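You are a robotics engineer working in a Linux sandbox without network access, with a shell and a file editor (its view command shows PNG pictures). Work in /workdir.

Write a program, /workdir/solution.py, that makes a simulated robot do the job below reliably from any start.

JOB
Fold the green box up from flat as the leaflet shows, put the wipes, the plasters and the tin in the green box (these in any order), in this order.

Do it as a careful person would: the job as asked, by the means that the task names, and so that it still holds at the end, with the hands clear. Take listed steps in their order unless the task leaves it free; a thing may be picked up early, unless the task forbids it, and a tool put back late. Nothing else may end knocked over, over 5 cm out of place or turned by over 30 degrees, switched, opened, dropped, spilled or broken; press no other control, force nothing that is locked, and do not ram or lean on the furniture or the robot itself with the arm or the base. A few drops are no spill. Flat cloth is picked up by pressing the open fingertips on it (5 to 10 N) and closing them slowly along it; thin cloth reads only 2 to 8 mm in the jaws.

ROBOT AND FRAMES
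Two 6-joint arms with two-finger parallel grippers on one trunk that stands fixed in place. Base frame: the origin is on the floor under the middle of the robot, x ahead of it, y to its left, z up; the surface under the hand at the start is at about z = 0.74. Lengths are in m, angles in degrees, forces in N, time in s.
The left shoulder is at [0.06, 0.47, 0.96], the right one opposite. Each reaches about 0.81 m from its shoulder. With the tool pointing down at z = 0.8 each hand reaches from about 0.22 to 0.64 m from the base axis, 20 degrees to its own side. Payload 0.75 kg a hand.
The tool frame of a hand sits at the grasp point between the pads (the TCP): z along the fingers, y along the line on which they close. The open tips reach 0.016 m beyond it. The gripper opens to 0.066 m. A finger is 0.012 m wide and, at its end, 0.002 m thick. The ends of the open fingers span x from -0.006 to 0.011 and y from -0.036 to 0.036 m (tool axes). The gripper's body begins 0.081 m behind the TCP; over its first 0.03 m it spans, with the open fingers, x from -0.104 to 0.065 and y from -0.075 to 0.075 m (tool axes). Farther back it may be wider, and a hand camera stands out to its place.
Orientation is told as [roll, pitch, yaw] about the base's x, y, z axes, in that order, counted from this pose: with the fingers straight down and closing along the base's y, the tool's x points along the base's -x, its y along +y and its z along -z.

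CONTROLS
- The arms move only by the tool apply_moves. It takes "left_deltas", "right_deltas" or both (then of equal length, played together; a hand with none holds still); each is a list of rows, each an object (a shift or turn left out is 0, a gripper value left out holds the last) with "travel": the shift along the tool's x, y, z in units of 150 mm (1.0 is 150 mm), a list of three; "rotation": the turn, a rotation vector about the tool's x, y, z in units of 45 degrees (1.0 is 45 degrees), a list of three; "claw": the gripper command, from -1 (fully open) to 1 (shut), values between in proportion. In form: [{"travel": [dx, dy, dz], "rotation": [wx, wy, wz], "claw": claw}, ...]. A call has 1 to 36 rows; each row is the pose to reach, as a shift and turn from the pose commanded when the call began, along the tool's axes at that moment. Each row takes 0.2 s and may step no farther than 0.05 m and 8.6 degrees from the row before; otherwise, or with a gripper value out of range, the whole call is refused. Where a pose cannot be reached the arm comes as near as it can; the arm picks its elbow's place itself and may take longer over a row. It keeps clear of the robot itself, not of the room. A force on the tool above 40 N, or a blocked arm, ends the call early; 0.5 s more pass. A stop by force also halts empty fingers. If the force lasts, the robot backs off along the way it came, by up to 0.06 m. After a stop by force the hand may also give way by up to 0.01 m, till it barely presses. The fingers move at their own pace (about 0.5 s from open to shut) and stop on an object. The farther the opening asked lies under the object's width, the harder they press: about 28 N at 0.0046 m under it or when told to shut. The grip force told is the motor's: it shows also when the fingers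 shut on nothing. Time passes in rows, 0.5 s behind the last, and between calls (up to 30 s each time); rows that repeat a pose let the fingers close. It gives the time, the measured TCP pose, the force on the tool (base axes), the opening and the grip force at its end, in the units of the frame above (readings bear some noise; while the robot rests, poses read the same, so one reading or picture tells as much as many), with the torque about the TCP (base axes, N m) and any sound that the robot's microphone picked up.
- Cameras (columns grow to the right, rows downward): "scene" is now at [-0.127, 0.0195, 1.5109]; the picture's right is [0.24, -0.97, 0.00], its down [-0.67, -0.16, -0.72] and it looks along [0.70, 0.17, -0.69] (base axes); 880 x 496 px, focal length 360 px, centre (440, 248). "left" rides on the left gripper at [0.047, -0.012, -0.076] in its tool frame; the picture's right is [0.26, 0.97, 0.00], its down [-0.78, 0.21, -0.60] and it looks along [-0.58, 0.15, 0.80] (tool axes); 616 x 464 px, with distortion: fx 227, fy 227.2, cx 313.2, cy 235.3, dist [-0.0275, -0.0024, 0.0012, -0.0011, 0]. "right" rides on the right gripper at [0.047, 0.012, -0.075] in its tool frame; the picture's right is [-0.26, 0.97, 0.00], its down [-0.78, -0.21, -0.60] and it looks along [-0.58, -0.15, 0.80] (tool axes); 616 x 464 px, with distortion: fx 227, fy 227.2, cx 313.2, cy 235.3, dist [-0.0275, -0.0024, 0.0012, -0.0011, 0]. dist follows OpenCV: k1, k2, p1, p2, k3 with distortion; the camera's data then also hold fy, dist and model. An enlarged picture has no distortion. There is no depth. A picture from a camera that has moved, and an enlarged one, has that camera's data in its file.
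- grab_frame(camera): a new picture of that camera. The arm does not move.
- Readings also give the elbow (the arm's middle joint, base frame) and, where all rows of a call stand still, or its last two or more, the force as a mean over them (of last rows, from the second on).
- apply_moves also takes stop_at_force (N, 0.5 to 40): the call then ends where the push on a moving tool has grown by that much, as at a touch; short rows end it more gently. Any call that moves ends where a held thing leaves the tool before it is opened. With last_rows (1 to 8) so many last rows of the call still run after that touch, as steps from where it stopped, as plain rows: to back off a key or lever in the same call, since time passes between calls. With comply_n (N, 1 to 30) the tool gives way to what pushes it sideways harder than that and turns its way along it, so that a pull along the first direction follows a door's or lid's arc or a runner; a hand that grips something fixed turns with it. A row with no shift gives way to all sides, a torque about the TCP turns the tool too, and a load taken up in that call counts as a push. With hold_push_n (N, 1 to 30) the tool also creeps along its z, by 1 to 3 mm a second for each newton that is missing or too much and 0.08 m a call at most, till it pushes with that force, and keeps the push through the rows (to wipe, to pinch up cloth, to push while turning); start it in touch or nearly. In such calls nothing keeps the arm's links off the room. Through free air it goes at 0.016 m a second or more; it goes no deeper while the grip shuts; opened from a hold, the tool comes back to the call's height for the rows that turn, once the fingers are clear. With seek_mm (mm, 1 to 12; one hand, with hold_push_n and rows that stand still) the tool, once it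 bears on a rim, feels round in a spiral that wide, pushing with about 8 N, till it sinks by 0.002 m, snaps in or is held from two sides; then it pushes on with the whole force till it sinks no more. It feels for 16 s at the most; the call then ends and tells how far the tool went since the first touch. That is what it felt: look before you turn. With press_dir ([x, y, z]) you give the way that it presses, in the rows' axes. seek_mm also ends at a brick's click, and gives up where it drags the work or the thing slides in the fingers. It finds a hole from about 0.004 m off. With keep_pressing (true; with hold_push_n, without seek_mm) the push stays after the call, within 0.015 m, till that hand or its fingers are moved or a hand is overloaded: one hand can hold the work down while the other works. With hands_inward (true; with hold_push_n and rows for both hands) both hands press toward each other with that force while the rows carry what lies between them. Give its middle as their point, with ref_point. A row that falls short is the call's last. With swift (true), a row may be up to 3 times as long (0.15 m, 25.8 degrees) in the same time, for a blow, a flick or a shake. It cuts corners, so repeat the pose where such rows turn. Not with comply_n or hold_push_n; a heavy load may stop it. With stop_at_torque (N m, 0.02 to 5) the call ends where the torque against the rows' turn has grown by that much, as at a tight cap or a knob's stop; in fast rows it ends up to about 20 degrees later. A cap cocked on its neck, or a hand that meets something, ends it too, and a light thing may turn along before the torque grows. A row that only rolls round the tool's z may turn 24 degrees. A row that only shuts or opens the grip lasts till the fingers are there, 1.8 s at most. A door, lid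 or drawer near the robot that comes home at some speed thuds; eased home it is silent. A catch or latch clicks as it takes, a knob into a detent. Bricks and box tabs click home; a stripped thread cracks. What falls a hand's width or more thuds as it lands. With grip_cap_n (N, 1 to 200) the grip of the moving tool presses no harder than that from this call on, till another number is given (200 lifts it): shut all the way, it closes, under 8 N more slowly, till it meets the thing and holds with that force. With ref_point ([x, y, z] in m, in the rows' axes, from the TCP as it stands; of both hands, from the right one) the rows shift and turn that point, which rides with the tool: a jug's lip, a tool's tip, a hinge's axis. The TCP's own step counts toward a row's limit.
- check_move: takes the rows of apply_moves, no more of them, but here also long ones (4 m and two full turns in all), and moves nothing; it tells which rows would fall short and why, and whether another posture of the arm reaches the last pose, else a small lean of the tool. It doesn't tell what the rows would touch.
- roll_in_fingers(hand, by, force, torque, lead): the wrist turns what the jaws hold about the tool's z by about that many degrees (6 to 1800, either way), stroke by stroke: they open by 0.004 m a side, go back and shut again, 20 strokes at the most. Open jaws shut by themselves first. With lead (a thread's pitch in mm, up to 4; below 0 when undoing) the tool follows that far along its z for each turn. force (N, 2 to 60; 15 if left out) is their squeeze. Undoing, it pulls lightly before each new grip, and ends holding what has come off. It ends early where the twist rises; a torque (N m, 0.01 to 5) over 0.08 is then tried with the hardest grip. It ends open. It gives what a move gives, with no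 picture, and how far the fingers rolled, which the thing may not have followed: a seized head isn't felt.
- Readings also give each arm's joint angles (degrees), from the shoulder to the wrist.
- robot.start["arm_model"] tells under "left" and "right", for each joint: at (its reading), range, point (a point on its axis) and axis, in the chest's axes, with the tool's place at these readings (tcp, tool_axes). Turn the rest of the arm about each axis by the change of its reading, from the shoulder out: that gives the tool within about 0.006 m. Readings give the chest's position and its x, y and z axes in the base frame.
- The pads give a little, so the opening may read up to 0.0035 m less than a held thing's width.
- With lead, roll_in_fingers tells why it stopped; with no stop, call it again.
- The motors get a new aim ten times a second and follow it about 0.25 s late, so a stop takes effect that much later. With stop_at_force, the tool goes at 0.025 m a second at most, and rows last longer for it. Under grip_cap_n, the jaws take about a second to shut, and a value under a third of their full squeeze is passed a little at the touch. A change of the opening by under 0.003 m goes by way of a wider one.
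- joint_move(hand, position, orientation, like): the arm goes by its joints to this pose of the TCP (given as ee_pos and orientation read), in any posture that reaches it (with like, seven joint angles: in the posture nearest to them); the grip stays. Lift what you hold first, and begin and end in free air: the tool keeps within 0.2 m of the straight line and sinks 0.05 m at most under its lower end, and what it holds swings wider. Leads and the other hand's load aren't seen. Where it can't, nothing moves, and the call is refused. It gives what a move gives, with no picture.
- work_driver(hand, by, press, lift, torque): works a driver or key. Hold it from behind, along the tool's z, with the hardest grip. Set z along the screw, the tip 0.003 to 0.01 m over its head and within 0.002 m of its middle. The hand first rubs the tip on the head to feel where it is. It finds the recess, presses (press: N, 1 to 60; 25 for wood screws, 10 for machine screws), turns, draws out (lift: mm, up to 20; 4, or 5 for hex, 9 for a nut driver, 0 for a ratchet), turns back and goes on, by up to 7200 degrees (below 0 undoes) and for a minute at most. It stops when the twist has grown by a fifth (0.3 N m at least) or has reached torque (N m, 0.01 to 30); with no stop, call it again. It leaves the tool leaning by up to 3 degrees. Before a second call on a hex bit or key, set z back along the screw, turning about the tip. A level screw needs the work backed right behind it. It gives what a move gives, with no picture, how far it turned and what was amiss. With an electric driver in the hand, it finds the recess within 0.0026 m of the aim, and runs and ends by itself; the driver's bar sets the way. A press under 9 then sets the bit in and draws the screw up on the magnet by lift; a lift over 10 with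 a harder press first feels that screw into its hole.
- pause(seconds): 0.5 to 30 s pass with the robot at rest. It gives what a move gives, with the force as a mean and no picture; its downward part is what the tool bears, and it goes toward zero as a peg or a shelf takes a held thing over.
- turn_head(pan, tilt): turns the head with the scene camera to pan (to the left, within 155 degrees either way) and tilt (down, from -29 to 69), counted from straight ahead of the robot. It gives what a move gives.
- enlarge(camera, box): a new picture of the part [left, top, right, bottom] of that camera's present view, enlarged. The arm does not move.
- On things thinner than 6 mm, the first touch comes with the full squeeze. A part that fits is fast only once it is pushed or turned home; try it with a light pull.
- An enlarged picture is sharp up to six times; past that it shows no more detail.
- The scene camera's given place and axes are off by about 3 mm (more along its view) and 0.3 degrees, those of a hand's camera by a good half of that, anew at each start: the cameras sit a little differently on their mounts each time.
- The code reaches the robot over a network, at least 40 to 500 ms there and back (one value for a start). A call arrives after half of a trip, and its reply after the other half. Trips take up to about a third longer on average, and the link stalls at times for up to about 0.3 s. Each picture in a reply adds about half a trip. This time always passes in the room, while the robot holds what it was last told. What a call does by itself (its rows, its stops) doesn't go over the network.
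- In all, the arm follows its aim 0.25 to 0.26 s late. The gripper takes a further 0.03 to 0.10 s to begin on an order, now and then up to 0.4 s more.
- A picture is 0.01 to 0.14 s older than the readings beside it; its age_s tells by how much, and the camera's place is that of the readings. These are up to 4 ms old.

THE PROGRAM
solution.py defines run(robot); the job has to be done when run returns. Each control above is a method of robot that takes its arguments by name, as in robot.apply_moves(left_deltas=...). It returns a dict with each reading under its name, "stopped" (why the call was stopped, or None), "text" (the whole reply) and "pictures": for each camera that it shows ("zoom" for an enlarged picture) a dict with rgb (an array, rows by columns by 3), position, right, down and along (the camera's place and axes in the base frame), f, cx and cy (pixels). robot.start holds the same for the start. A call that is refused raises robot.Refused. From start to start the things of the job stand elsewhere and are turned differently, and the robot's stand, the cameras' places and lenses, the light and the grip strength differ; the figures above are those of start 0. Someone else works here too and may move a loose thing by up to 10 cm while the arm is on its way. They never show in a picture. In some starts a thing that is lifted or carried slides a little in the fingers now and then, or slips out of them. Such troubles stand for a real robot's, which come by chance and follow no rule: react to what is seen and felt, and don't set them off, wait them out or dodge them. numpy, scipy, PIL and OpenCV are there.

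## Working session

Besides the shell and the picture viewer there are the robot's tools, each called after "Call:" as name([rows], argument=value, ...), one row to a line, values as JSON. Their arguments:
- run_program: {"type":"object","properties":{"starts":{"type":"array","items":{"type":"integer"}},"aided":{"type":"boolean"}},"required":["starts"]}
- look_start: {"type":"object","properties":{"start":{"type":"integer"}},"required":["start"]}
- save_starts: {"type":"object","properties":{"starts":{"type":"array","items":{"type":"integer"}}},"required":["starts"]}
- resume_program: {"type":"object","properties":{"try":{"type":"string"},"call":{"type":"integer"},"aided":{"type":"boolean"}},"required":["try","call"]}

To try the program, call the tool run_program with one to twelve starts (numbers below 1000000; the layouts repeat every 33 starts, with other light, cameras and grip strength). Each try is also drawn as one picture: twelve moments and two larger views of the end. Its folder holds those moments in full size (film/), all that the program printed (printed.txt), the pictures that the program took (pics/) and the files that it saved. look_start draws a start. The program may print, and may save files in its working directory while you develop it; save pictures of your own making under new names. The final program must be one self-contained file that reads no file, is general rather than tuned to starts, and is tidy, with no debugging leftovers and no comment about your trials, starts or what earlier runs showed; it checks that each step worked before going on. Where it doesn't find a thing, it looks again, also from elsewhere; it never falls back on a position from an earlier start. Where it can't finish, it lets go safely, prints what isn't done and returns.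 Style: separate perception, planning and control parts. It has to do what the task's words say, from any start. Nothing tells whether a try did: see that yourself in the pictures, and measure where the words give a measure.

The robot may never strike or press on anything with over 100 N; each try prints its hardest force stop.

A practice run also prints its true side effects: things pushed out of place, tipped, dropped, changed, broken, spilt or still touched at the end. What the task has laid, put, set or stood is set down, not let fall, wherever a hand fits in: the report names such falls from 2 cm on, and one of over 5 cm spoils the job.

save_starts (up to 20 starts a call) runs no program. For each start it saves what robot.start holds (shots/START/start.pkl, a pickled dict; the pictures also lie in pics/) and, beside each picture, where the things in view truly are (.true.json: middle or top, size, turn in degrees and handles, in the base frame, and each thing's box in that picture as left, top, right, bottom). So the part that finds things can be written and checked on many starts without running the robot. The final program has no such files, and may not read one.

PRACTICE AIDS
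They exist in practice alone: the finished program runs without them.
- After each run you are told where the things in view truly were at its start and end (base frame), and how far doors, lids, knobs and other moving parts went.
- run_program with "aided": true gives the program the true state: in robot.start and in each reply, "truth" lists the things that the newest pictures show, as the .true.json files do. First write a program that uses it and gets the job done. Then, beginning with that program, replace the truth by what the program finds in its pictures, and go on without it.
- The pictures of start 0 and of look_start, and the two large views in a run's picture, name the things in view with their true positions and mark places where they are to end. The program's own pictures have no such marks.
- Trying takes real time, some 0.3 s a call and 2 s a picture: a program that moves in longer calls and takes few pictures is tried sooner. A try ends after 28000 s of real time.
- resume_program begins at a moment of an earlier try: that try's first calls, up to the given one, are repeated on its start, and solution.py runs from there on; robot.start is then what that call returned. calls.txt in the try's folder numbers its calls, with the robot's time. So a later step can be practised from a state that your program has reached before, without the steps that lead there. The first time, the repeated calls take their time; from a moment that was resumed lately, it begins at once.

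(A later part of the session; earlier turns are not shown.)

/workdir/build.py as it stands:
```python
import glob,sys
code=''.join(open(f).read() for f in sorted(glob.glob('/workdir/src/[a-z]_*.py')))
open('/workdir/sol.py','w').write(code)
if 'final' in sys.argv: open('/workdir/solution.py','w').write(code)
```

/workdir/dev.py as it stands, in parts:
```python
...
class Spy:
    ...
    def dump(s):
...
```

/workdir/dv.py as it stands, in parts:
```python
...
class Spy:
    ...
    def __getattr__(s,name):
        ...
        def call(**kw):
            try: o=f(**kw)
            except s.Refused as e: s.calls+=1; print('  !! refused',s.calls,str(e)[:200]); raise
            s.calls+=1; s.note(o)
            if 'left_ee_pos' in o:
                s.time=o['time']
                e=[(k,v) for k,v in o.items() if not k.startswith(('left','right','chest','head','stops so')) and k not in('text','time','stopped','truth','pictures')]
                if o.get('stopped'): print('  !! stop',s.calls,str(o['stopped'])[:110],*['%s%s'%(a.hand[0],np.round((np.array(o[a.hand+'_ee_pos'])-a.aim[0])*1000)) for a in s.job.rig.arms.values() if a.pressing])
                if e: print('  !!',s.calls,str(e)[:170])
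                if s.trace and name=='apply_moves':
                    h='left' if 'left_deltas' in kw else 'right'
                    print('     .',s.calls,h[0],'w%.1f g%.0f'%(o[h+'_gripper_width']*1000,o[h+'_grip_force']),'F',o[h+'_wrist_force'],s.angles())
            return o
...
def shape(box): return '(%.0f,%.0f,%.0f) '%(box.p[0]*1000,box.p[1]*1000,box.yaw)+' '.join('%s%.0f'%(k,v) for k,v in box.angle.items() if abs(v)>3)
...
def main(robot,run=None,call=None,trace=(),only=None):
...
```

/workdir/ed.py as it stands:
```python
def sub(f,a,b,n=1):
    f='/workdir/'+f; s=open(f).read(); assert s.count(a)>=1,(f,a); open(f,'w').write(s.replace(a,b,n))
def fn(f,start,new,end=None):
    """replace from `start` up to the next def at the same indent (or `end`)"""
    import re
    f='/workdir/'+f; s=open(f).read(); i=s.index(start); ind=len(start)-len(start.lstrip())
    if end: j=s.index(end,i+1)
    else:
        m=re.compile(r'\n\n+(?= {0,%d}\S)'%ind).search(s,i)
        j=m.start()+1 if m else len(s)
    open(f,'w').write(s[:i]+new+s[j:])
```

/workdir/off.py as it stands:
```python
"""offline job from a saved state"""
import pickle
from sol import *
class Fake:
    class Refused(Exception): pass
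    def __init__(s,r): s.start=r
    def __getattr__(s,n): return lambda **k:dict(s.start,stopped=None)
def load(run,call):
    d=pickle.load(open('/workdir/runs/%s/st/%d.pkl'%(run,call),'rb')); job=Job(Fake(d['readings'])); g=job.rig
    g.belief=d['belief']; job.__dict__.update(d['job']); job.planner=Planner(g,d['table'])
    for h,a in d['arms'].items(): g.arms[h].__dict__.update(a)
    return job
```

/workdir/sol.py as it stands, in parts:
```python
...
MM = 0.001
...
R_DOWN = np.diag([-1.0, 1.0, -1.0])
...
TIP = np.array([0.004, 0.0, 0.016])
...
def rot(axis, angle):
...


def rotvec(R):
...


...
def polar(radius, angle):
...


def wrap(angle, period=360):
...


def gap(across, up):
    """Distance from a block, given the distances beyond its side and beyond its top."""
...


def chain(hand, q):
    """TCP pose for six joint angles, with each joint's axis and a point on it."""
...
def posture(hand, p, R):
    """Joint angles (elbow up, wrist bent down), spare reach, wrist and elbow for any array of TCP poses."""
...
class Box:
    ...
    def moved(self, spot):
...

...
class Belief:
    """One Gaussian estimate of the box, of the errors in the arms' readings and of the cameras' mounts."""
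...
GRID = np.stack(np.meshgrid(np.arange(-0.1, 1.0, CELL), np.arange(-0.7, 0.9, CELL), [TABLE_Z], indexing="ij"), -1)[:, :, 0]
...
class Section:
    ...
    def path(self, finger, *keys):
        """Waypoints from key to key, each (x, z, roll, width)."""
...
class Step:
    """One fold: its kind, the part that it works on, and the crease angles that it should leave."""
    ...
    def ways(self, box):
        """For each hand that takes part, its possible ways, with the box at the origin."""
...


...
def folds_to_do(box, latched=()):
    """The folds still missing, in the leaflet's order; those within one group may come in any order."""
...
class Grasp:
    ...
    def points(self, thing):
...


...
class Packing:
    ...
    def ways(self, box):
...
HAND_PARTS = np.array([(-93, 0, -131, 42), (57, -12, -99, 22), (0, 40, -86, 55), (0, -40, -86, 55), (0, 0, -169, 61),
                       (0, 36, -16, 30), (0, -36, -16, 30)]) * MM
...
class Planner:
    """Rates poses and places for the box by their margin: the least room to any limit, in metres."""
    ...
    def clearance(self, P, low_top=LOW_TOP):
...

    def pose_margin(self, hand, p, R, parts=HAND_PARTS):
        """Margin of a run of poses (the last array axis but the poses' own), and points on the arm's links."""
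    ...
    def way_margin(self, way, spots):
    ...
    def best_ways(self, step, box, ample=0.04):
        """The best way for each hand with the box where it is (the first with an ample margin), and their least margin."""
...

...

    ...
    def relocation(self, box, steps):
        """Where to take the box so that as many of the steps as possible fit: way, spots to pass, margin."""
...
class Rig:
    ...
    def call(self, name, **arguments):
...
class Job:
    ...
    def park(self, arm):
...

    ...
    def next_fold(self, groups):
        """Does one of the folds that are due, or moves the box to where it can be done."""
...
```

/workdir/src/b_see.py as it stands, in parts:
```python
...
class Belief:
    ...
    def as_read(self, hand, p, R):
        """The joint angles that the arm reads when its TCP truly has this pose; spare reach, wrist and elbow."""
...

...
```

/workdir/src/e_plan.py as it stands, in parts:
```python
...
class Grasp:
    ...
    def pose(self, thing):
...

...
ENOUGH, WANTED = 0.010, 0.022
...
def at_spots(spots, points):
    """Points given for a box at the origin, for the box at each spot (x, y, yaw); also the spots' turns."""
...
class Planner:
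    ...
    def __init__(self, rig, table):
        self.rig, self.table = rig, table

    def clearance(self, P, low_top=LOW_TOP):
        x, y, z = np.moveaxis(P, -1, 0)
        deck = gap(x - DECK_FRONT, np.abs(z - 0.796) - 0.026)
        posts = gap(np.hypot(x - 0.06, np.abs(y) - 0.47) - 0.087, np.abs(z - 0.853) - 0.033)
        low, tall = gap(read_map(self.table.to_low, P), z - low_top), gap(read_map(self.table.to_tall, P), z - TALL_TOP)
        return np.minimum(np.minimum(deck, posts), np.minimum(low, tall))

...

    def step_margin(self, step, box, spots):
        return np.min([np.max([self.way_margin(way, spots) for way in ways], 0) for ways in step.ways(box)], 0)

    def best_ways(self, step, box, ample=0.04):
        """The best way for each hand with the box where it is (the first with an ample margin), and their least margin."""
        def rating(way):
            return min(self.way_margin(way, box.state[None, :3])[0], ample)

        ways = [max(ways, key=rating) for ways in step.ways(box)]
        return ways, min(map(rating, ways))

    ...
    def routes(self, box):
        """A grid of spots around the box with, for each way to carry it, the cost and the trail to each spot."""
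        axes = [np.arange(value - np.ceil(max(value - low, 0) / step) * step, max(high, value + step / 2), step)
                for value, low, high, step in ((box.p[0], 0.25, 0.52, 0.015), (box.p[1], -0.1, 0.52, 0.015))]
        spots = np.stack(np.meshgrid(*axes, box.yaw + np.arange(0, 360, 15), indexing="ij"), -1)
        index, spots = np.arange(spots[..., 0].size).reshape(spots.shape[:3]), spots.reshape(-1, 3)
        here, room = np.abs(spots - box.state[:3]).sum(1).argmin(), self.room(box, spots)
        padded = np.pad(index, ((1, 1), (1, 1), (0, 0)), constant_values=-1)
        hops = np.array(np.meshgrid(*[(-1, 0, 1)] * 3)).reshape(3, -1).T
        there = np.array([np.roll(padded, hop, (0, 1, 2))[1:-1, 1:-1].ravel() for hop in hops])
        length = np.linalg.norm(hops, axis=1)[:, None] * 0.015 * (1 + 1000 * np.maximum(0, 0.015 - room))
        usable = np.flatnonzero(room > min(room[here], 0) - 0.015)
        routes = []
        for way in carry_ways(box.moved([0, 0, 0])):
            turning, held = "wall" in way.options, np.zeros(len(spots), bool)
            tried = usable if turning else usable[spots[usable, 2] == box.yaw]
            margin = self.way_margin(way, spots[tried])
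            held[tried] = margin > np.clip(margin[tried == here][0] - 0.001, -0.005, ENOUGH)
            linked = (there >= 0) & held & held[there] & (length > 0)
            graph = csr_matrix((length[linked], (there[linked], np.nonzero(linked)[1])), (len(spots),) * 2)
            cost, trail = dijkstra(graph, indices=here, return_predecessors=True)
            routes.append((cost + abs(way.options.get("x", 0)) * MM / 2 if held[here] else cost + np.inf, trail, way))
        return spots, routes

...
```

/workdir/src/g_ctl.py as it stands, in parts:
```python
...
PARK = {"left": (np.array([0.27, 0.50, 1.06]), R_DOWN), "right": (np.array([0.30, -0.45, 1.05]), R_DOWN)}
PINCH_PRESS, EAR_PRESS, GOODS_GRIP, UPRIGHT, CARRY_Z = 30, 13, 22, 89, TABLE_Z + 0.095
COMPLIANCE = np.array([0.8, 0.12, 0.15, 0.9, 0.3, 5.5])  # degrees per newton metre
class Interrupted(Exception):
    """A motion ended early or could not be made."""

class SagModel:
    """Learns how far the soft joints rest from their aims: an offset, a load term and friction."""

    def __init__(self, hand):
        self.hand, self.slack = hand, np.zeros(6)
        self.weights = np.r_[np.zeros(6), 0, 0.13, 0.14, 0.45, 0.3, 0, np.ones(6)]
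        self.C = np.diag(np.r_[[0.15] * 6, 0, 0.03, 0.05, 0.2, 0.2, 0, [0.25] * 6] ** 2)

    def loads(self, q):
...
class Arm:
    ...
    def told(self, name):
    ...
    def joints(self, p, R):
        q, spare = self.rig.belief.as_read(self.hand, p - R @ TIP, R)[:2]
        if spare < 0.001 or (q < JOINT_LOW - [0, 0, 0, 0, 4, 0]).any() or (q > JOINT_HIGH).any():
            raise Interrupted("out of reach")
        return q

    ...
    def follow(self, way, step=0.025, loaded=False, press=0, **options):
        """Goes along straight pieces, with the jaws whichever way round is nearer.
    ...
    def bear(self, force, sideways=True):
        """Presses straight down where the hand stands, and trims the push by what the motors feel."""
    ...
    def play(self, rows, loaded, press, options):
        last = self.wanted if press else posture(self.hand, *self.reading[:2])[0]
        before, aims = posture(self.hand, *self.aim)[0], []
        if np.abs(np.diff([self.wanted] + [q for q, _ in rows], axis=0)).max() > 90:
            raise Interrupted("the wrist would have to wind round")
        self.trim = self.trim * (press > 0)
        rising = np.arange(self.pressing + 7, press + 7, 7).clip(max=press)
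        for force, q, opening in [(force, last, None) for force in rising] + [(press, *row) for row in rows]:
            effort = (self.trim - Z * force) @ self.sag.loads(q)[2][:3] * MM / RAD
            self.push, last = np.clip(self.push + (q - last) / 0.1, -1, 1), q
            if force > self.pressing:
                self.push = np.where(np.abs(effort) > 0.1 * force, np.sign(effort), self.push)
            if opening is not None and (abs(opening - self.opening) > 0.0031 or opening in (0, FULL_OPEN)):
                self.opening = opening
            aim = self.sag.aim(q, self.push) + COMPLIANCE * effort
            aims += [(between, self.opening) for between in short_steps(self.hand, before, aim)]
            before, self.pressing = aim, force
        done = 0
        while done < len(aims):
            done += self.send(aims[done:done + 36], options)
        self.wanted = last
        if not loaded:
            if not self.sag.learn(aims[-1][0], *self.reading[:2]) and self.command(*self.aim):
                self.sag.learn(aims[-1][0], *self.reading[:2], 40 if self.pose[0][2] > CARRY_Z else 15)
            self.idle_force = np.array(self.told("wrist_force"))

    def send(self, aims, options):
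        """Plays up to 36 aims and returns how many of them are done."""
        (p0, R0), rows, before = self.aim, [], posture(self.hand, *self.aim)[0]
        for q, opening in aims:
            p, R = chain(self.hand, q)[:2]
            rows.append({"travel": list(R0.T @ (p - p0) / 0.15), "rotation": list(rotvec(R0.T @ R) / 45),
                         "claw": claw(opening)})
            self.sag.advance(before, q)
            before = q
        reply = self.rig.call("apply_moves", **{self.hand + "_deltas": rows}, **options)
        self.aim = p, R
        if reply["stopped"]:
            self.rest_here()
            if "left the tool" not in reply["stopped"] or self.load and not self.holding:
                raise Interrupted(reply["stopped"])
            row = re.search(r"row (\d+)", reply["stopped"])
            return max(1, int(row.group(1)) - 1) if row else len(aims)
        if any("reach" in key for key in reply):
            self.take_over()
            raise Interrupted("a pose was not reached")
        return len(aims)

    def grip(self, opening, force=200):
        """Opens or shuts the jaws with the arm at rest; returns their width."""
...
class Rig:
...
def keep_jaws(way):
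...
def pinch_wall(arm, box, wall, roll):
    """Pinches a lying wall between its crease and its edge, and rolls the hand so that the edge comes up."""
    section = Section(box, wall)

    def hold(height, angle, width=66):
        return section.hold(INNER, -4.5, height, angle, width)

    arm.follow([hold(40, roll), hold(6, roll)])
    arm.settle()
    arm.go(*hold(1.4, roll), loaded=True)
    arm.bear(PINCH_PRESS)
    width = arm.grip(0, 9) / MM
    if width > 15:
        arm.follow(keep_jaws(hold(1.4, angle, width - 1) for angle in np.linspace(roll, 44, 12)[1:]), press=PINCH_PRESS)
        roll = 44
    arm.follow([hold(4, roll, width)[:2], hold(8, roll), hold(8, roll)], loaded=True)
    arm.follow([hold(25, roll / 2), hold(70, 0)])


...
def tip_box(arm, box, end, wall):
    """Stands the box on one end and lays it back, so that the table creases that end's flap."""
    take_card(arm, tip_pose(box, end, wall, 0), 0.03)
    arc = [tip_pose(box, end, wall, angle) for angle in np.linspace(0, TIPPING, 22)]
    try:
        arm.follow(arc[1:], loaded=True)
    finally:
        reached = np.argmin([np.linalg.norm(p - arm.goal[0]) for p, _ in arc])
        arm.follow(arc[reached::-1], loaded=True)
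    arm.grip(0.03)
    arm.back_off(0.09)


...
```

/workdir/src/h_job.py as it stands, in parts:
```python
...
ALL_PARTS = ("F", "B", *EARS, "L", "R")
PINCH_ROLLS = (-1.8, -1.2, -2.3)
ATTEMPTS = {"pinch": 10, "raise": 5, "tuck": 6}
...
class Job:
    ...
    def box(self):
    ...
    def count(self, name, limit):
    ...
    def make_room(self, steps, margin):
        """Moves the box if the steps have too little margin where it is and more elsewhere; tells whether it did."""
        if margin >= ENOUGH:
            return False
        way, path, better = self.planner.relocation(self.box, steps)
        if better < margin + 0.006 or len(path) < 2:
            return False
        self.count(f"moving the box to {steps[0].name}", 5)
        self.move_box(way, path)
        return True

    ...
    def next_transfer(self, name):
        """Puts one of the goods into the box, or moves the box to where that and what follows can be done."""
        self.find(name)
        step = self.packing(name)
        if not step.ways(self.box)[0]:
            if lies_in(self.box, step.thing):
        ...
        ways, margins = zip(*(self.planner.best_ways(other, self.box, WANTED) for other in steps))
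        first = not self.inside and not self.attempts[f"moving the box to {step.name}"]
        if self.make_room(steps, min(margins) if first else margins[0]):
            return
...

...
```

Call:
resume_program(try="068_start25", call=49, aided=true)

```text
start 25: the program ran to its end; ended at 259 s after 149 calls; force stops 0; side effects: none; picture: runs/072_start25/film.png
truly, at the start (base frame, m): green box middle [0.339, 0.281, 0.741], turned -53.0 degrees; wipes middle [0.507, -0.059, 0.762], turned -50.0 degrees; green box inside top [0.343, 0.283, 0.743], turned -53.0 degrees; plasters middle [0.565, -0.004, 0.759], turned -46.0 degrees; tin middle [0.622, 0.051, 0.761], turned -46.0 degrees; green box right front ear middle [0.341, 0.129, 0.741], turned to 0.0 degrees (shut 90.0, open 0.0); green box right inner wall middle [0.454, 0.127, 0.741], turned to 0.0 degrees (shut 90.0, open 0.0); green box right wall top middle [0.435, 0.152, 0.741], turned to 0.0 degrees (shut 90.0, open 0.0); small bamboo board middle [0.568, 0.0, 0.743], turned -46.0 degrees; green box right outer wall middle [0.415, 0.178, 0.741], turned to 0.0 degrees (shut 90.0, open 0.0); green box front wall middle [0.267, 0.226, 0.741], turned to 0.0 degrees (shut 90.0, open 0.0); green box back wall middle [0.412, 0.335, 0.741], turned to 0.0 degrees (shut 90.0, open 0.0); green box left back ear middle [0.338, 0.432, 0.741], turned to 0.0 degrees (shut 90.0, open 0.0); green box right back ear middle [0.484, 0.236, 0.741], turned to 0.0 degrees (shut 90.0, open 0.0); green box left outer wall middle [0.263, 0.383, 0.741], turned to 0.0 degrees (shut 90.0, open 0.0); green box left wall top middle [0.244, 0.409, 0.741], turned to 0.0 degrees (shut 90.0, open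 0.0)
truly, at the end (base frame, m): green box middle [0.265, 0.234, 0.741], turned -52.0 degrees; wipes middle [0.507, -0.059, 0.762], turned -50.0 degrees; green box inside top [0.268, 0.236, 0.743], turned -52.0 degrees; plasters middle [0.565, -0.004, 0.759], turned -46.0 degrees; tin middle [0.622, 0.051, 0.761], turned -46.0 degrees; green box back wall middle [0.337, 0.289, 0.744], turned to 4.9 degrees (shut 90.0, open 0.0); green box right back ear middle [0.41, 0.191, 0.744], turned to 0.1 degrees (shut 90.0, open 0.0); green box left back ear middle [0.261, 0.385, 0.744], turned to 0.4 degrees (shut 90.0, open 0.0); green box right outer wall middle [0.343, 0.133, 0.742], turned to 0.1 degrees (shut 90.0, open 0.0); green box left outer wall middle [0.187, 0.335, 0.742], turned to 0.1 degrees (shut 90.0, open 0.0); green box right wall top middle [0.363, 0.107, 0.742], turned to -0.0 degrees (shut 90.0, open 0.0); green box front wall middle [0.193, 0.178, 0.742], turned to 0.1 degrees (shut 90.0, open 0.0); green box right inner wall middle [0.382, 0.082, 0.742], turned to -0.0 degrees (shut 90.0, open 0.0); green box right front ear middle [0.269, 0.083, 0.742], turned to 0.2 degrees (shut 90.0, open 0.0); small bamboo board middle [0.568, 0.0, 0.743], turned -46.0 degrees; orange t-shirt middle [0.72, 0.181, 0.792], its own corners (two of the hem, then the upper outer ends) [[0.779, 0.276, 0.795], [0.831, 0.221, 0.79], [0.788, 0.154, 0.791], [0.695, 0.248, 0.793]], the middle of its top edge [0.796, 0.261, 0.791], 28% lying open
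truly, parts that move: green box right front ear turns from 90 (shut) to 0 (open) degrees: 0 at the start, 0 to 0.2 on the way, 0.2 at the end; green box right inner wall turns from 90 (shut) to 0 (open) degrees: 0 at the start, 0 to 0 on the way, -0 at the end; green box right wall top turns from 90 (shut) to 0 (open) degrees: 0 at the start, 0 to 0 on the way, -0 at the end; green box right outer wall turns from 90 (shut) to 0 (open) degrees: 0 at the start, 0 to 0.4 on the way, 0.1 at the end; green box front wall turns from 90 (shut) to 0 (open) degrees: 0 at the start, 0 to 0.1 on the way, 0.1 at the end; green box back wall turns from 90 (shut) to 0 (open) degrees: 0 at the start, 0 to 20.2 on the way, 4.9 at the end; green box left back ear turns from 90 (shut) to 0 (open) degrees: 0 at the start, 0 to 0.4 on the way, 0.4 at the end; green box right back ear turns from 90 (shut) to 0 (open) degrees: 0 at the start, 0 to 0.2 on the way, 0.1 at the end
= 0 g w61.2 g12 F31/0/1 x-3 c0 | r1 w61.3 g12 F14/1/4 x-4 c0 a3 | r4 w60.8 g11 F12/1/4 x-3 c0 a6 | r7 w60.9 g11 F13/2/4 x-3 c0 a10 | r10 w60.6 g11 F12/2/3 x-4 c0 a13 | r13 w40.5 g0 F3/0/2 x2 c1 a0
= 1 g w59.8 g12 F32/-1/1 x-2 c0 | r1 w59.4 g11 F13/3/5 x-2 c0 a4 | r4 w59.0 g12 F16/5/6 x-2 c0 a7 | r7 w58.9 g11 F15/4/7 x-2 c-1 a10 | r10 w58.8 g10 F17/4/5 x-2 c-1 a13 | r13 w59.0 g10 F17/4/5 x-2 c-1 a16
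= freeze g w61.2 g11 F30/-2/-0 x-4 c0 | s w60.7 g11 F35/-2/-2 x-3 c0 a17
= go 1.0 g w60.4 g12 F29/-1/1 x-3 c0 | s w59.7 g12 F16/2/-0 x-3 c0 a17
= freeze 1.5 g w61.5 g11 F28/-1/0 x-4 c0 | s w60.9 g12 F35/1/-1 x-4 c0 a18
= go 5 g w60.2 g11 F28/-1/-1 x-3 c0 | s w57.1 g12 F13/2/2 x-3 c-4 a18
= freeze 5 g w61.3 g10 F30/-1/1 x-4 c0 | s w60.5 g12 F36/0/-3 x-4 c0 a20
END 198 t259 (265,234,-52) B5
```

```bash
cd /workdir; cat > e1.py <<'EOF'
from ed import *
g='src/g_ctl.py'
sub(g,'''            if force > self.pressing:
                self.push''','''            if force:
                self.push''')
sub(g,'''    arm.bear(PINCH_PRESS)
    width = arm.grip(0, 9) / MM
    if width > 15:
        arm.follow(keep_jaws(hold(1.4, angle, width - 1) for angle in np.linspace(roll, 44, 12)[1:]), press=PINCH_PRESS)
        roll = 44
''','''    arm.bear(18)
    arm.bear(18 + np.clip(PINCH_PRESS - arm.told("wrist_force")[2], 0, 11))
    width = arm.grip(0, 12) / MM
    if width > 15:
        for last, easing in ((20, 0), (44, 6)):
            arm.follow(keep_jaws(hold(1.4, angle, width - 1) for angle in np.linspace(roll, last, 7)[1:]),
                       press=arm.pressing - easing)
            roll = last
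''')
sub(g,"UPRIGHT, CARRY_Z = 30,","UPRIGHT, CARRY_Z = 28,")
sub('src/h_job.py',"PINCH_ROLLS = (-1.8, -1.2, -2.3)","PINCH_ROLLS = (-2.0, -1.4, -2.6)")
EOF
python3 e1.py; python3 build.py; grep -n "!! 32[0-3]" runs/068_start0/printed.txt | cut -c1-400; cat > t4.py <<'EOF'
from off import *
job=load('068_start0',316); st=Step('ear','LB',{'LB':76}); ways,m=job.planner.best_ways(st,job.box); print(m,job.box.state[:3]); a=job.left
for k in range(len(ways[0].points)):
    p=job.box.R@ways[0].points[k]+job.box.p*[1,1,0]; R=job.box.R@ways[0].axes[k]; q=a.joints(p,R); print(np.round(p,3),np.round(q),np.round(posture('left',p-R@TIP,R)[2:],3).ravel())
EOF
python3 t4.py
```

```text
0.016994498456960633 [0.36771996 0.41466643 1.83402152]
[0.231 0.497 0.855] [-22. -18. 149.  14.  58. -32.] [0.233 0.549 1.065 0.029 0.456 1.264]
[0.232 0.48  0.775] [-17.   0. 156.  24.  34. -41.] [0.234 0.532 0.985 0.12  0.491 1.259]
[0.241 0.457 0.781] [-11.  -1. 155.  25.  34.   5.] [0.242 0.511 0.99  0.116 0.483 1.261]
[0.263 0.444 0.784] [ -6.   1. 151.  24.  35.  49.] [0.262 0.499 0.993 0.125 0.479 1.259]
[0.289 0.448 0.783] [ -7.   4. 147.  23.  37.  89.] [0.285 0.503 0.992 0.142 0.482 1.255]
[0.306 0.466 0.779] [-10.   7. 143.  22.  38. 125.] [0.301 0.519 0.988 0.157 0.49  1.25 ]
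```

```bash
cd /workdir; sed -i "s/                if e: print('  !!',s.calls,str(e)\[:170\])/                e=[x for x in e if not x[0].startswith('stopped in')]\n                if e: print('  !!',s.calls,str(e)[:330])\n                if name=='apply_moves' and any('reach' in k for k in o): print('  !!',s.calls,[(k,v) for k,v in o.items() if 'reach' in k])/" dv.py; cat > solution.py <<'EOF'
import sys; sys.path.insert(0,'/workdir')
import dv,xp,sol
from sol import *
def go(j):
    try: j.next_fold([[Step('ear','LB',{'LB':76})]])
    except Interrupted as e: print(e)
def run(robot): dv.main(robot,'068_start0',316,only=go)
EOF
```

```text
(no output)
```

Call:
resume_program(try="068_start0", call=316, aided=true)

```text
start 0: the program ran to its end; ended at 562 s after 7 calls; force stops 2, the hardest at 44 N; side effects: none; picture: runs/073_start0/film.png
truly, at the start (base frame, m): green box middle [0.318, 0.36, 0.741], turned -45.0 degrees; wipes middle [0.413, 0.022, 0.762], turned -51.0 degrees; green box inside top [0.321, 0.363, 0.743], turned -45.0 degrees; plasters middle [0.471, 0.076, 0.759], turned -48.0 degrees; tin middle [0.53, 0.13, 0.761], turned -47.0 degrees; green box right front ear middle [0.342, 0.211, 0.741], turned to 0.0 degrees (shut 90.0, open 0.0); small bamboo board middle [0.475, 0.079, 0.743], turned -47.0 degrees; green box back wall middle [0.382, 0.424, 0.741], turned to 0.0 degrees (shut 90.0, open 0.0); green box right inner wall middle [0.454, 0.225, 0.741], turned to 0.0 degrees (shut 90.0, open 0.0); green box right wall top middle [0.431, 0.247, 0.741], turned to 0.0 degrees (shut 90.0, open 0.0); green box left back ear middle [0.295, 0.51, 0.741], turned to 0.0 degrees (shut 90.0, open 0.0); green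 box front wall middle [0.254, 0.296, 0.741], turned to 0.0 degrees (shut 90.0, open 0.0); green box left outer wall middle [0.228, 0.45, 0.741], turned to 0.0 degrees (shut 90.0, open 0.0); green box right outer wall middle [0.408, 0.27, 0.741], turned to 0.0 degrees (shut 90.0, open 0.0); green box right back ear middle [0.468, 0.337, 0.741], turned to 0.0 degrees (shut 90.0, open 0.0); green box left wall top middle [0.205, 0.473, 0.741], turned to 0.0 degrees (shut 90.0, open 0.0)
truly, at the end (base frame, m): green box middle [0.359, 0.415, 0.741], turned 2.0 degrees; wipes middle [0.413, 0.022, 0.762], turned -51.0 degrees; green box inside top [0.359, 0.419, 0.743], turned 2.0 degrees; plasters middle [0.471, 0.076, 0.759], turned -48.0 degrees; tin middle [0.53, 0.13, 0.761], turned -47.0 degrees; green box left back ear middle [0.235, 0.479, 0.768], turned to -0.8 degrees (shut 90.0, open 0.0); green box left outer wall middle [0.232, 0.41, 0.742], turned to 0.5 degrees (shut 90.0, open 0.0); green box left wall top middle [0.199, 0.409, 0.742], turned to -0.0 degrees (shut 90.0, open 0.0); green box left inner wall middle [0.168, 0.408, 0.742], turned to -0.0 degrees (shut 90.0, open 0.0); green box left front ear middle [0.26, 0.369, 0.775], turned to 78.6 degrees (shut 90.0, open 0.0); green box back wall middle [0.357, 0.483, 0.77], turned to 75.7 degrees (shut 90.0, open 0.0); green box front wall middle [0.361, 0.346, 0.77], turned to 75.1 degrees (shut 90.0, open 0.0); green box right back ear middle [0.479, 0.487, 0.768], turned to -0.8 degrees (shut 90.0, open 0.0); green box right front ear middle [0.461, 0.375, 0.775], turned to 77.5 degrees (shut 90.0, open 0.0); green box right outer wall middle [0.487, 0.419, 0.742], turned to 0.2 degrees (shut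 90.0, open 0.0); green box right wall top middle [0.519, 0.42, 0.742], turned to -0.0 degrees (shut 90.0, open 0.0)
truly, parts that move: green box right front ear turns from 90 (shut) to 0 (open) degrees: 0 at the start, -7.9 to 149.4 on the way, 77.5 at the end; green box back wall turns from 90 (shut) to 0 (open) degrees: 0 at the start, 0 to 141.7 on the way, 75.7 at the end; green box right inner wall turns from 90 (shut) to 0 (open) degrees: 0 at the start, 0 to 0 on the way, -0 at the end; green box right wall top turns from 90 (shut) to 0 (open) degrees: 0 at the start, 0 to 0 on the way, -0 at the end; green box left back ear turns from 90 (shut) to 0 (open) degrees: 0 at the start, -7.9 to 0 on the way, -0.8 at the end; green box front wall turns from 90 (shut) to 0 (open) degrees: 0 at the start, 0 to 141.6 on the way, 75.1 at the end; green box left outer wall turns from 90 (shut) to 0 (open) degrees: 0 at the start, 0 to 0.5 on the way, 0.5 at the end; green box right outer wall turns from 90 (shut) to 0 (open) degrees: 0 at the start, 0 to 0.6 on the way, 0.2 at the end
317 t0 ear LB  | (359,415,2) F75 LF79 RF78 B76
   see 320 sl s274 d0.06 err 8.9 0.0 -0.2 RF+3
  !! 322 [('left hand out of reach, approached as far as the arm can', "row 3 (row 3: the arm would meet the robot's body; short by 0.013 m and 0.0 degrees)")]
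a pose was not reached
END 323 t561 (359,415,2) F75 LF79 RF78 B76
```

```bash
cd /workdir; cat > solution.py <<'EOF'
import sys; sys.path.insert(0,'/workdir')
import dv,xp,sol,pickle
from sol import *
def go(j):
    rng=np.random.default_rng(0); out=[]; j.park(j.left); j.park(j.right)
    class T: to_low=to_tall=to_rim=np.ones(GRID.shape[:2])
    j.rig.belief=Belief(); pl=Planner(j.rig,T)
    for hand,n in (('left',700),('right',250)):
        arm=j.rig.arms[hand]; p0,R0=arm.aim; k=0
        while k<n:
            p=np.array([rng.uniform(0.17,0.36),rng.uniform(-0.05,0.68)*(1 if hand=='left' else -1),rng.uniform(0.745,0.87)])
            a=rng.uniform(0,360); R=rot(np.r_[polar(1,a),0],rng.uniform(0,45))@rot(Z,rng.uniform(0,360))@R_DOWN
            m=pl.pose_margin(hand,p[None],R[None])[0]
            q=posture(hand,p-R@TIP,R)[0]
            room=(pl.clearance(p+HAND_PARTS[:,:3]@R.T)-HAND_PARTS[:,3]).min()
            if not(m>-0.012 and (room<0.04 or q[2]>148)): continue
            k+=1; rows=[]
            for f in (0.35,0.7,1):
                pp,RR=chain(hand,arm.wanted+(q-arm.wanted)*f)[:2]
                if f<1: pp=pp+[0.06,0,0.05]
                rows.append({'travel':list(R0.T@(pp-p0)/0.15),'rotation':list(rotvec(R0.T@RR)/45)})
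            try: t=j.rig.call('check_move',**{hand+'_deltas':rows})['text']
            except Interrupted as e: t='REF '+str(e)
            out.append((hand,p,R,float(m),t))
    pickle.dump(out,open('cm.pkl','wb'))
def run(robot): dv.main(robot,'068_start0',316,only=go)
EOF
```

```text
(no output)
```

Call:
resume_program(try="068_start0", call=316)

```text
start 0: the program ran to its end; ended at 970 s after 953 calls; force stops 0; side effects: none; picture: runs/074_start0/film.png
truly, at the start (base frame, m): green box middle [0.318, 0.36, 0.741], turned -45.0 degrees; wipes middle [0.413, 0.022, 0.762], turned -51.0 degrees; green box inside top [0.321, 0.363, 0.743], turned -45.0 degrees; plasters middle [0.471, 0.076, 0.759], turned -48.0 degrees; tin middle [0.53, 0.13, 0.761], turned -47.0 degrees; green box right front ear middle [0.342, 0.211, 0.741], turned to 0.0 degrees (shut 90.0, open 0.0); small bamboo board middle [0.475, 0.079, 0.743], turned -47.0 degrees; green box back wall middle [0.382, 0.424, 0.741], turned to 0.0 degrees (shut 90.0, open 0.0); green box right inner wall middle [0.454, 0.225, 0.741], turned to 0.0 degrees (shut 90.0, open 0.0); green box right wall top middle [0.431, 0.247, 0.741], turned to 0.0 degrees (shut 90.0, open 0.0); green box left back ear middle [0.295, 0.51, 0.741], turned to 0.0 degrees (shut 90.0, open 0.0); green box front wall middle [0.254, 0.296, 0.741], turned to 0.0 degrees (shut 90.0, open 0.0); green box left outer wall middle [0.228, 0.45, 0.741], turned to 0.0 degrees (shut 90.0, open 0.0); green box right outer wall middle [0.408, 0.27, 0.741], turned to 0.0 degrees (shut 90.0, open 0.0); green box right back ear middle [0.468, 0.337, 0.741], turned to 0.0 degrees (shut 90.0, open 0.0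); green box left wall top middle [0.205, 0.473, 0.741], turned to 0.0 degrees (shut 90.0, open 0.0)
truly, at the end (base frame, m): green box middle [0.359, 0.415, 0.741], turned 2.0 degrees; wipes middle [0.413, 0.022, 0.762], turned -51.0 degrees; green box inside top [0.359, 0.419, 0.743], turned 2.0 degrees; plasters middle [0.471, 0.076, 0.759], turned -48.0 degrees; tin middle [0.53, 0.13, 0.761], turned -47.0 degrees; green box left back ear middle [0.235, 0.479, 0.768], turned to -0.8 degrees (shut 90.0, open 0.0); green box back wall middle [0.357, 0.483, 0.77], turned to 75.7 degrees (shut 90.0, open 0.0); green box left front ear middle [0.26, 0.369, 0.775], turned to 78.6 degrees (shut 90.0, open 0.0); green box left outer wall middle [0.232, 0.41, 0.742], turned to 0.5 degrees (shut 90.0, open 0.0); green box left wall top middle [0.199, 0.409, 0.742], turned to -0.0 degrees (shut 90.0, open 0.0); green box front wall middle [0.361, 0.346, 0.77], turned to 75.1 degrees (shut 90.0, open 0.0); green box left inner wall middle [0.168, 0.408, 0.742], turned to -0.0 degrees (shut 90.0, open 0.0); green box right back ear middle [0.479, 0.487, 0.768], turned to -0.8 degrees (shut 90.0, open 0.0); green box right front ear middle [0.461, 0.375, 0.775], turned to 77.5 degrees (shut 90.0, open 0.0); box leaflet middle [0.423, 0.745, 0.873], turned -43.0 degrees; green box right outer wall middle [0.487, 0.419, 0.742], turned to 0.2 degrees (shut 90.0, open 0.0)
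truly, parts that move: green box right front ear turns from 90 (shut) to 0 (open) degrees: 0 at the start, 0 to 77.5 on the way, 77.5 at the end; green box back wall turns from 90 (shut) to 0 (open) degrees: 0 at the start, 0 to 75.7 on the way, 75.7 at the end; green box right inner wall turns from 90 (shut) to 0 (open) degrees: 0 at the start, 0 to 0 on the way, 0 at the end; green box right wall top turns from 90 (shut) to 0 (open) degrees: 0 at the start, 0 to 0 on the way, -0 at the end; green box left back ear turns from 90 (shut) to 0 (open) degrees: 0 at the start, -0.8 to 0 on the way, -0.8 at the end; green box front wall turns from 90 (shut) to 0 (open) degrees: 0 at the start, 0 to 75.1 on the way, 75.1 at the end; green box left outer wall turns from 90 (shut) to 0 (open) degrees: 0 at the start, 0 to 0.5 on the way, 0.5 at the end; green box right outer wall turns from 90 (shut) to 0 (open) degrees: 0 at the start, 0 to 0.2 on the way, 0.2 at the end
END 1269 t558 (359,415,2) F75? LF79? RF78? B76?
```

```bash
cd /workdir; cat > t5.py <<'EOF'
from sol import *
import pickle,glob,collections
D=pickle.load(open(glob.glob('runs/074*')[0]+'/cm.pkl','rb'))
c=collections.Counter(re.sub(r'[\d.]+','#',d[4])[:230] for d in D)
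for k,v in c.most_common(8): print(v,repr(k))
EOF
python3 t5.py
```

```text
625 'every row is in reach'
69 'left hand would fall short: row # (row #: joint # at its end (# is at the shoulder); short by # m and # degrees; another posture of the arm reaches the last pose)'
46 "left hand would fall short: row # (row #: the arm would meet the robot's body; short by # m and # degrees; no clear posture reaches the last pose from here)"
36 "left hand would fall short: row # (row #: the arm would meet the robot's body; short by # m and # degrees; no clear posture reaches the last pose from here; it does with the tool turned by [-#, #, -#] degrees about the base axes)"
26 "left hand would fall short: row # (row #: the arm would meet the robot's body; short by # m and # degrees; no clear posture reaches the last pose from here; it does with the tool turned by [-#, #, #] degrees about the base axes)"
26 'right hand would fall short: row # (row #: joint # at its end (# is at the shoulder); short by # m and # degrees; another posture of the arm reaches the last pose)'
17 "right hand would fall short: row # (row #: the arm would meet the robot's body; short by # m and # degrees; no clear posture reaches the last pose from here)"
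13 "left hand would fall short: row # (row #: the arm would meet the robot's body; short by # m and # degrees; no clear posture reaches the last pose from here; it does with the tool turned by [#, #, #] degrees about the base axes)"
```

```bash
cd /workdir; cat > t5.py <<'EOF'
from sol import *
import pickle,glob,collections
D=pickle.load(open(glob.glob('runs/074*')[0]+'/cm.pkl','rb'))
rows=[]
for h,p,R,m,t in D:
    q=posture(h,p-R@TIP,R)[0]; last=re.search(r'row 3: ([^;]*); short by ([\d.]+) m',t)
    kind='ok' if not last else 'body' if 'body' in last.group(1) else last.group(1)[:12]
    rows.append((h,p,R,m,q,kind,float(last.group(2)) if last else 0))
print(collections.Counter(r[5] for r in rows))
for k in set(r[5] for r in rows):
    if k.startswith('joint'):
        Q=np.array([r[4] for r in rows if r[5]==k]); print(k,np.round(Q.min(0)),np.round(Q.max(0)))
Q=np.array([r[4] for r in rows if r[5]=='ok']); print('ok',np.round(Q.min(0)),np.round(Q.max(0)))
for lo,hi in((-.012,0),(0,.005),(.005,.01),(.01,.015),(.015,.02),(.02,.03),(.03,1)):
    s=[r for r in rows if lo<=r[3]<hi]; print(lo,len(s),sum(r[5]=='body' for r in s),sum(r[5].startswith('joint') for r in s))
for h,p,R,m,q,k,sh in sorted([r for r in rows if r[5]=='body'],key=lambda r:-r[3])[:22]:
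    s=np.array([1,1 if h=='left' else -1,1]); P=p+HAND_PARTS[:,:3]@R.T; d=np.hypot(P[:,0]-.06,np.abs(P[:,1])-.47)-HAND_PARTS[:,3]; i=d.argmin()
    print(h[0],np.round(p*s,3),'m%.0f sh%.0f'%(m*1000,sh*1000),np.round(q).astype(int),i,np.round(P[i]*s,3),'%.3f'%d[i])
pickle.dump(rows,open('cm.pkl','wb'))
EOF
python3 t5.py
```

```text
Counter({'ok': 641, 'body': 193, 'joint 6 at i': 112, "the arm can'": 4})
joint 6 at i [ -79.  -24.   43. -112.    4. -176.] [ 88.  61. 164.  87. 115. 169.]
ok [ -84.  -39.   28. -165.    4. -175.] [ 94.  69. 173. 174. 117. 176.]
-0.012 140 103 12
0 81 34 8
0.005 93 27 10
0.01 82 20 6
0.015 77 4 12
0.02 174 3 23
0.03 303 2 41
r [0.236 0.494 0.853] m35 sh20 [   4  -35  162  -15   39 -162] 0 [0.112 0.471 0.953] 0.010
l [0.23  0.488 0.851] m31 sh10 [-25 -32 162  22  43 158] 0 [0.11  0.479 0.957] 0.009
r [0.191 0.5   0.836] m23 sh5 [ -9   7 138  -3  73  45] 6 [0.178 0.523 0.865] 0.100
r [0.187 0.564 0.858] m22 sh5 [-34 -27 154  -4  54 128] 3 [0.176 0.524 0.943] 0.073
l [0.194 0.621 0.866] m22 sh24 [-62 -39 165  25  30 114] 0 [0.062 0.565 0.939] 0.053
l [0.232 0.571 0.85 ] m20 sh14 [-31 -33 163   0  28 170] 0 [0.109 0.516 0.938] 0.025
r [0.19  0.426 0.87 ] m19 sh28 [-37 -43 167  35  65  95] 0 [0.081 0.521 0.94 ] 0.013
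l [0.221 0.453 0.767] m17 sh4 [  6  -1 159   0  22  19] 1 [0.168 0.428 0.866] 0.094
l [0.217 0.428 0.849] m16 sh21 [-26 -26 163  38  52 108] 0 [0.109 0.512 0.934] 0.023
r [0.29  0.394 0.764] m15 sh14 [-13  18 164 119  41 -14] 4 [0.219 0.476 0.894] 0.098
l [0.186 0.43  0.835] m14 sh5 [  5 -23 158   9  52 146] 0 [0.123 0.496 0.967] 0.026
l [0.237 0.39  0.762] m14 sh6 [  29    3  157  -13   19 -124] 0 [0.137 0.362 0.885] 0.091
l [0.274 0.365 0.757] m13 sh8 [  6  11 161 119  24 -45] 4 [0.227 0.431 0.905] 0.110
r [0.29  0.088 0.756] m13 sh11 [ 71  31 111 -52  33  44] 4 [0.209 0.103 0.903] 0.335
r [0.228 0.1   0.775] m13 sh13 [ 66  27 106   0  46 -70] 2 [0.2   0.129 0.86 ] 0.314
l [0.179 0.552 0.828] m13 sh8 [-20 -12 152 -12  52  -1] 1 [0.151 0.521 0.935] 0.082
l [0.257 0.441 0.795] m12 sh5 [  4  -6 154   7  30 150] 0 [0.171 0.493 0.921] 0.072
l [0.175 0.182 0.822] m12 sh13 [ 48  10 131  40  50 170] 0 [0.151 0.268 0.956] 0.179
l [0.247 0.585 0.8  ] m11 sh16 [ -21  -11  166  -83   11 -148] 4 [0.198 0.53  0.952] 0.089
l [0.172 0.273 0.87 ] m11 sh7 [ 38 -31 164  50  31  93] 0 [0.154 0.423 0.925] 0.063
r [0.189 0.094 0.826] m11 sh8 [ 66  25 100  11  64 -90] 2 [0.188 0.124 0.916] 0.314
r [0.204 0.206 0.758] m10 sh4 [ 46  21 130  34  40  51] 3 [0.21  0.255 0.839] 0.207
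```

```bash
cd /workdir; sed -n 365,370p src/e_plan.py; cat > t6.py <<'EOF'
from sol import *
import pickle
from scipy.optimize import least_squares
rows=[r for r in pickle.load(open('cm.pkl','rb')) if r[5] in('ok','body')]
p=np.array([r[1] for r in rows]); R=np.array([r[2] for r in rows]); body=np.array([r[5]=='body' for r in rows]); sh=np.array([r[6] for r in rows])*1000; m0=np.array([r[3] for r in rows])*1000
mir=np.array([[1,1 if r[0]=='left' else -1,1] for r in rows])
def clear(x,detail=False):
    H=x[10:].reshape(-1,4); P=(p[:,None]*1000+H[:,:3]@R.transpose(0,2,1))*mir[:,None]; X_,Y_,Z_=np.moveaxis(P,-1,0)
    rr=np.hypot(X_-60,Y_-470)
    c=np.stack([gap(X_-x[0],np.abs(Z_-x[1])-x[2]),gap(rr-x[3],np.abs(Z_-x[4])-x[5]),gap(rr-x[6],np.abs(Z_-x[7])-x[8])],-1)-H[:,3:]
    return c if detail else c.min((1,2))
x0=np.r_[157,796,26,87,853,33,50,950,70,0,(HAND_PARTS*1000).ravel()]
def res(x,w):
    c=clear(x); r=np.where(body,np.where(c>0,c*2+0.3*np.minimum(sh,10),0.3*np.clip(c+np.minimum(sh,10),-3,10)),np.minimum(c,0))
    return np.r_[r,(x-x0)*w]
for w in (np.r_[[.2]*10,[50]*28],np.r_[[.2]*10,[.25]*28]):
    x=least_squares(res,x0,args=(w,),loss='soft_l1',f_scale=4).x; c=clear(x)
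    print(np.round(x[:9]),np.round(x[10:].reshape(-1,4)).astype(int).tolist())
    print('body with c>',[(t,int((body&(c>t)).sum())) for t in (0,3,6,10,15)],'ok with c<',[(t,int((~body&(c<t)).sum())) for t in (0,-3,-6,-10)])
print('old body',[(t,int((body&(m0>t)).sum())) for t in (0,3,6,10,15)],[(t,int((~body&(m0<t)).sum())) for t in (0,-3,-6,-10)])
d=clear(x,True)
for i in np.argsort(-c*body)[:10]: print(rows[i][0][0],np.round(p[i]*mir[i],3),'c%.0f sh%.0f'%(c[i],sh[i]),np.round(rows[i][4]).astype(int),np.unravel_index(d[i].argmin(),d[i].shape))
EOF
python3 t6.py | sed 's/np.int64//g'
```

```text
        room = self.clearance(p[..., None, :] + parts[:, :3] @ np.swapaxes(R, -1, -2)) - parts[:, 3]
        links = elbow[..., None, :] + (wrist - elbow)[..., None, :] * np.linspace(0, 1, 5)[:, None]
        near_limit = 4 * np.minimum(spare, joints + 0.006) - 0.018
        margin = np.minimum.reduce([spare, joints, near_limit, room.min(-1) + 0.01, self.clearance(links).min(-1) - LINK_RADIUS])
        smooth = (np.abs(np.diff(q, axis=-2)) < 100).all((-1, -2))
        return np.where(smooth, margin.min(-1), -1), links
[155. 795.  24.  92. 852.  32.  26. 950.  70.] [[-93, 0, -131, 42], [57, -12, -99, 22], [0, 40, -86, 55], [0, -40, -86, 55], [0, 0, -169, 61], [0, 36, -16, 30], [0, -36, -16, 30]]
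body with c> [(0, 32), (3, 15), (6, 8), (10, 2), (15, 0)] ok with c< [(0, 84), (-3, 51), (-6, 33), (-10, 22)]
[163. 798.  18.  95. 850.  30.  32. 950.  70.] [[-55, 7, -133, 70], [53, -8, -90, 24], [-7, 42, -90, 51], [-6, -36, -91, 52], [-2, -3, -170, 59], [-5, 15, -20, 37], [-2, -17, -19, 37]]
body with c> [(0, 22), (3, 6), (6, 3), (10, 1), (15, 0)] ok with c< [(0, 64), (-3, 36), (-6, 19), (-10, 11)]
old body [(0, 90), (3, 63), (6, 49), (10, 29), (15, 9)] [(0, 24), (-3, 17), (-6, 10), (-10, 3)]
r [0.187 0.564 0.858] c12 sh5 [-34 -27 154  -4  54 128] ((6), (1))
r [0.191 0.5   0.836] c8 sh5 [ -9   7 138  -3  73  45] ((6), (1))
r [0.228 0.1   0.775] c6 sh13 [ 66  27 106   0  46 -70] ((2), (0))
r [0.195 0.318 0.838] c6 sh6 [ 41 -20 156  15  35 -86] ((5), (0))
r [0.262 0.212 0.761] c4 sh6 [ 48  14 143  66   6 106] ((0), (0))
r [0.204 0.206 0.758] c3 sh4 [ 46  21 130  34  40  51] ((6), (0))
r [0.212 0.026 0.788] c2 sh9 [ 64  37  88  19  59 -67] ((5), (0))
l [0.243 0.319 0.82 ] c2 sh7 [  4  -2 167  99  40 -45] ((2), (0))
r [0.211 0.033 0.797] c2 sh4 [ 73  57  50  -5 103 121] ((6), (0))
l [0.274 0.365 0.757] c2 sh8 [  6  11 161 119  24 -45] ((2), (0))
```

```bash
cd /workdir; cat > t4.py <<'EOF'
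from off import *
job=load('068_start6',468); gs=folds_to_do(job.box,job.latched); steps=[s for g in gs for s in g]
way,path,m=job.planner.relocation(job.box,steps); print(m,way.options,len(path)); a=job.left
print(np.round(job.planner.way_margin(way,path)*1000))
for s in path:
    b=job.box.moved(s); p=b.R@way.points[1]+b.p*[1,1,0]; R=b.R@way.axes[1]; q,sp=job.rig.belief.as_read('left',p-R@TIP,R)[:2]; print(np.round(s*[1000,1000,1]),np.round(q),'%.0f'%(sp*1000))
EOF
python3 t4.py; sed -n 469,478p runs/068_start6/calls.txt | tr '\n' ';'
```

```text
0.0452529965050602 {'wall': 'B'} 12
[84. 87. 89. 88. 84. 81. 76. 10. 11. 40. 26. 15.]
[495. 124.  78.] [ 41.  42.  78.   3.  62. -62.] 99
[495. 124.  63.] [ 40.  41.  80.   2.  61. -78.] 106
[495. 124.  48.] [ 38.  40.  81.   2.  61. -95.] 108
[495. 124.  33.] [  36.   41.   80.    2.   61. -111.] 106
[495. 124.  18.] [  35.   42.   78.    2.   62. -128.] 100
[490. 124.   3.] [  34.   43.   76.    1.   63. -144.] 94
[480. 119. -12.] [  34.   44.   73.    1.   64. -158.] 87
[470. 114. -27.] [  34.   46.   70.    1.   65. -173.] 78
[465. 109. -42.] [ 35.  49.  64.   1.  68. 173.] 64
[465. 109. -57.] [ 35.  52.  58.   1.  71. 158.] 49
[465. 109. -72.] [ 36.  56.  51.   1.  74. 144.] 36
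[465. 109. -87.] [ 37.  59.  43.   1.  78. 129.] 24
469 840.7 s apply_moves;470 841.9 s joint_move;471 845.5 s apply_moves;472 845.9 s enlarge;473 846.6 s grab_frame;474 848.4 s apply_moves;475 849.9 s apply_moves;476 851.1 s apply_moves;477 852.4 s apply_moves;478 853.8 s apply_moves;
```

```bash
cd /workdir; cat > e1.py <<'EOF'
from ed import *
e='src/e_plan.py'
sub(e,'''        posts = gap(np.hypot(x - 0.06, np.abs(y) - 0.47) - 0.087, np.abs(z - 0.853) - 0.033)
''','''        off_axis = np.hypot(x - 0.06, np.abs(y) - 0.47)
        posts = np.minimum(gap(off_axis - 0.092, np.abs(z - 0.852) - 0.032), gap(off_axis - 0.03, np.abs(z - 0.95) - 0.07))
''')
sub(e,"room.min(-1) + 0.01,","room.min(-1) + 0.005,")
sub(e,'''            linked = (there >= 0) & held & held[there] & (length > 0)
''','''            p, turns = at_spots(spots[tried], way.points[-1:])
            wrist[tried] = self.rig.belief.as_read(way.hand, p[:, 0], turns @ way.axes[-1])[0][:, 5]
            linked = (there >= 0) & held & held[there] & (length > 0) & (np.abs(wrist - wrist[there]) < 90)
''')
sub(e,'''turning, held = "wall" in way.options, np.zeros(len(spots), bool)''','''turning, held, wrist = "wall" in way.options, np.zeros(len(spots), bool), np.zeros(len(spots))''')
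sub(e,'''        self.rig, self.table = rig, table
''','''        self.rig, self.table, self.setbacks = rig, table, []
''')
fn(e,'    def step_margin(','''    def aversion(self, step, spots):
        """A limit on the margin that is zero around the spots where this step has gone wrong."""
        apart = [np.linalg.norm(spots[:, :2] - spot[:2], axis=1) + np.abs(wrap(spots[:, 2] - spot[2])) * 1.5 * MM
                 for name, spot in self.setbacks if name == step.name]
        return np.maximum(np.min(apart + [np.ones(len(spots))], 0) - 0.02, 0)

    def step_margin(self, step, box, spots):
        hands = [np.max([self.way_margin(way, spots) for way in ways], 0) for ways in step.ways(box)]
        return np.min(hands + [self.aversion(step, spots)], 0)
''')
sub(e,"return ways, min(map(rating, ways))","return ways, min(*map(rating, ways), self.aversion(step, box.state[None, :3])[0])")
h='src/h_job.py'
sub(h,'''        if margin >= ENOUGH:
            return False
''','''        move = f"move the box to {steps[0].name}"
        if margin >= ENOUGH or self.attempts[move] >= 6:
            return False
''')
sub(h,'''        self.count(f"moving the box to {steps[0].name}", 5)
''','''        self.attempts[move] += 1
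''')
sub(h,'self.attempts[f"moving the box to {step.name}"]','self.attempts[f"move the box to {step.name}"]')
sub(h,'''        finally:
            self.clicks[step.part]''','''        except OutOfReach:
            self.planner.setbacks.append((step.name, self.box.state[:3]))
            raise
        finally:
            self.clicks[step.part]''')
g='src/g_ctl.py'
sub(g,'''class SagModel:''','''class OutOfReach(Interrupted):
    """The arm cannot take up a pose."""


class SagModel:''')
sub(g,'Interrupted("out of reach")','OutOfReach("out of reach")')
sub(g,'Interrupted("the wrist would','OutOfReach("the wrist would')
sub(g,'Interrupted("a pose was','OutOfReach("a pose was')
EOF
python3 e1.py; python3 build.py; python3 t4.py | head -3; sed -n 338,392p runs/068_start20/calls.txt | awk '{printf "%s:%s%s ",$1,$2,substr($4,1,1)}'; python3 lk.py show 068_start20:338 068_start20:379
```

```text
0.045044376767132785 {'wall': 'B'} 12
[86. 88. 88. 86. 82. 73. 59. 49. 39. 33. 26. 21.]
[495. 124.  78.] [ 40.  41.  79.   3.  61. 118.] 103
338:453.1g 339:454.3a 340:455.2a 341:455.9a 342:456.8a 343:458.0a 344:458.8a 345:459.6a 346:460.4a 347:461.6a 348:467.2a 349:468.5a 350:469.4a 351:470.1a 352:470.9a 353:471.7a 354:472.5a 355:473.2a 356:474.0a 357:474.8a 358:475.6a 359:476.4a 360:477.1a 361:477.9a 362:478.7a 363:479.5a 364:480.2a 365:481.5a 366:482.3a 367:483.1a 368:483.9a 369:485.2a 370:485.9a 371:486.7a 372:487.5a 373:488.8a 374:489.6a 375:490.4a 376:491.1a 377:491.2e 378:491.3g 379:491.4g 380:492.6a 381:493.4a 382:494.6a 383:495.6a 384:501.8a 385:502.6j 386:505.6a 387:506.3j 388:507.4t 389:507.5g 390:507.7e 391:513.8a 392:513.9e 068_start20:338 s416 d0.05 set() err 0.2 5.8 -0.4 Ri+3
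068_start20:379 s97 d0.57 {'L', 'R', 'RF'} err 0.4 5.4 -1.9 LF-6 RF-5 B+17 LB-5 Lo+36 Li+3 Ri-12
```

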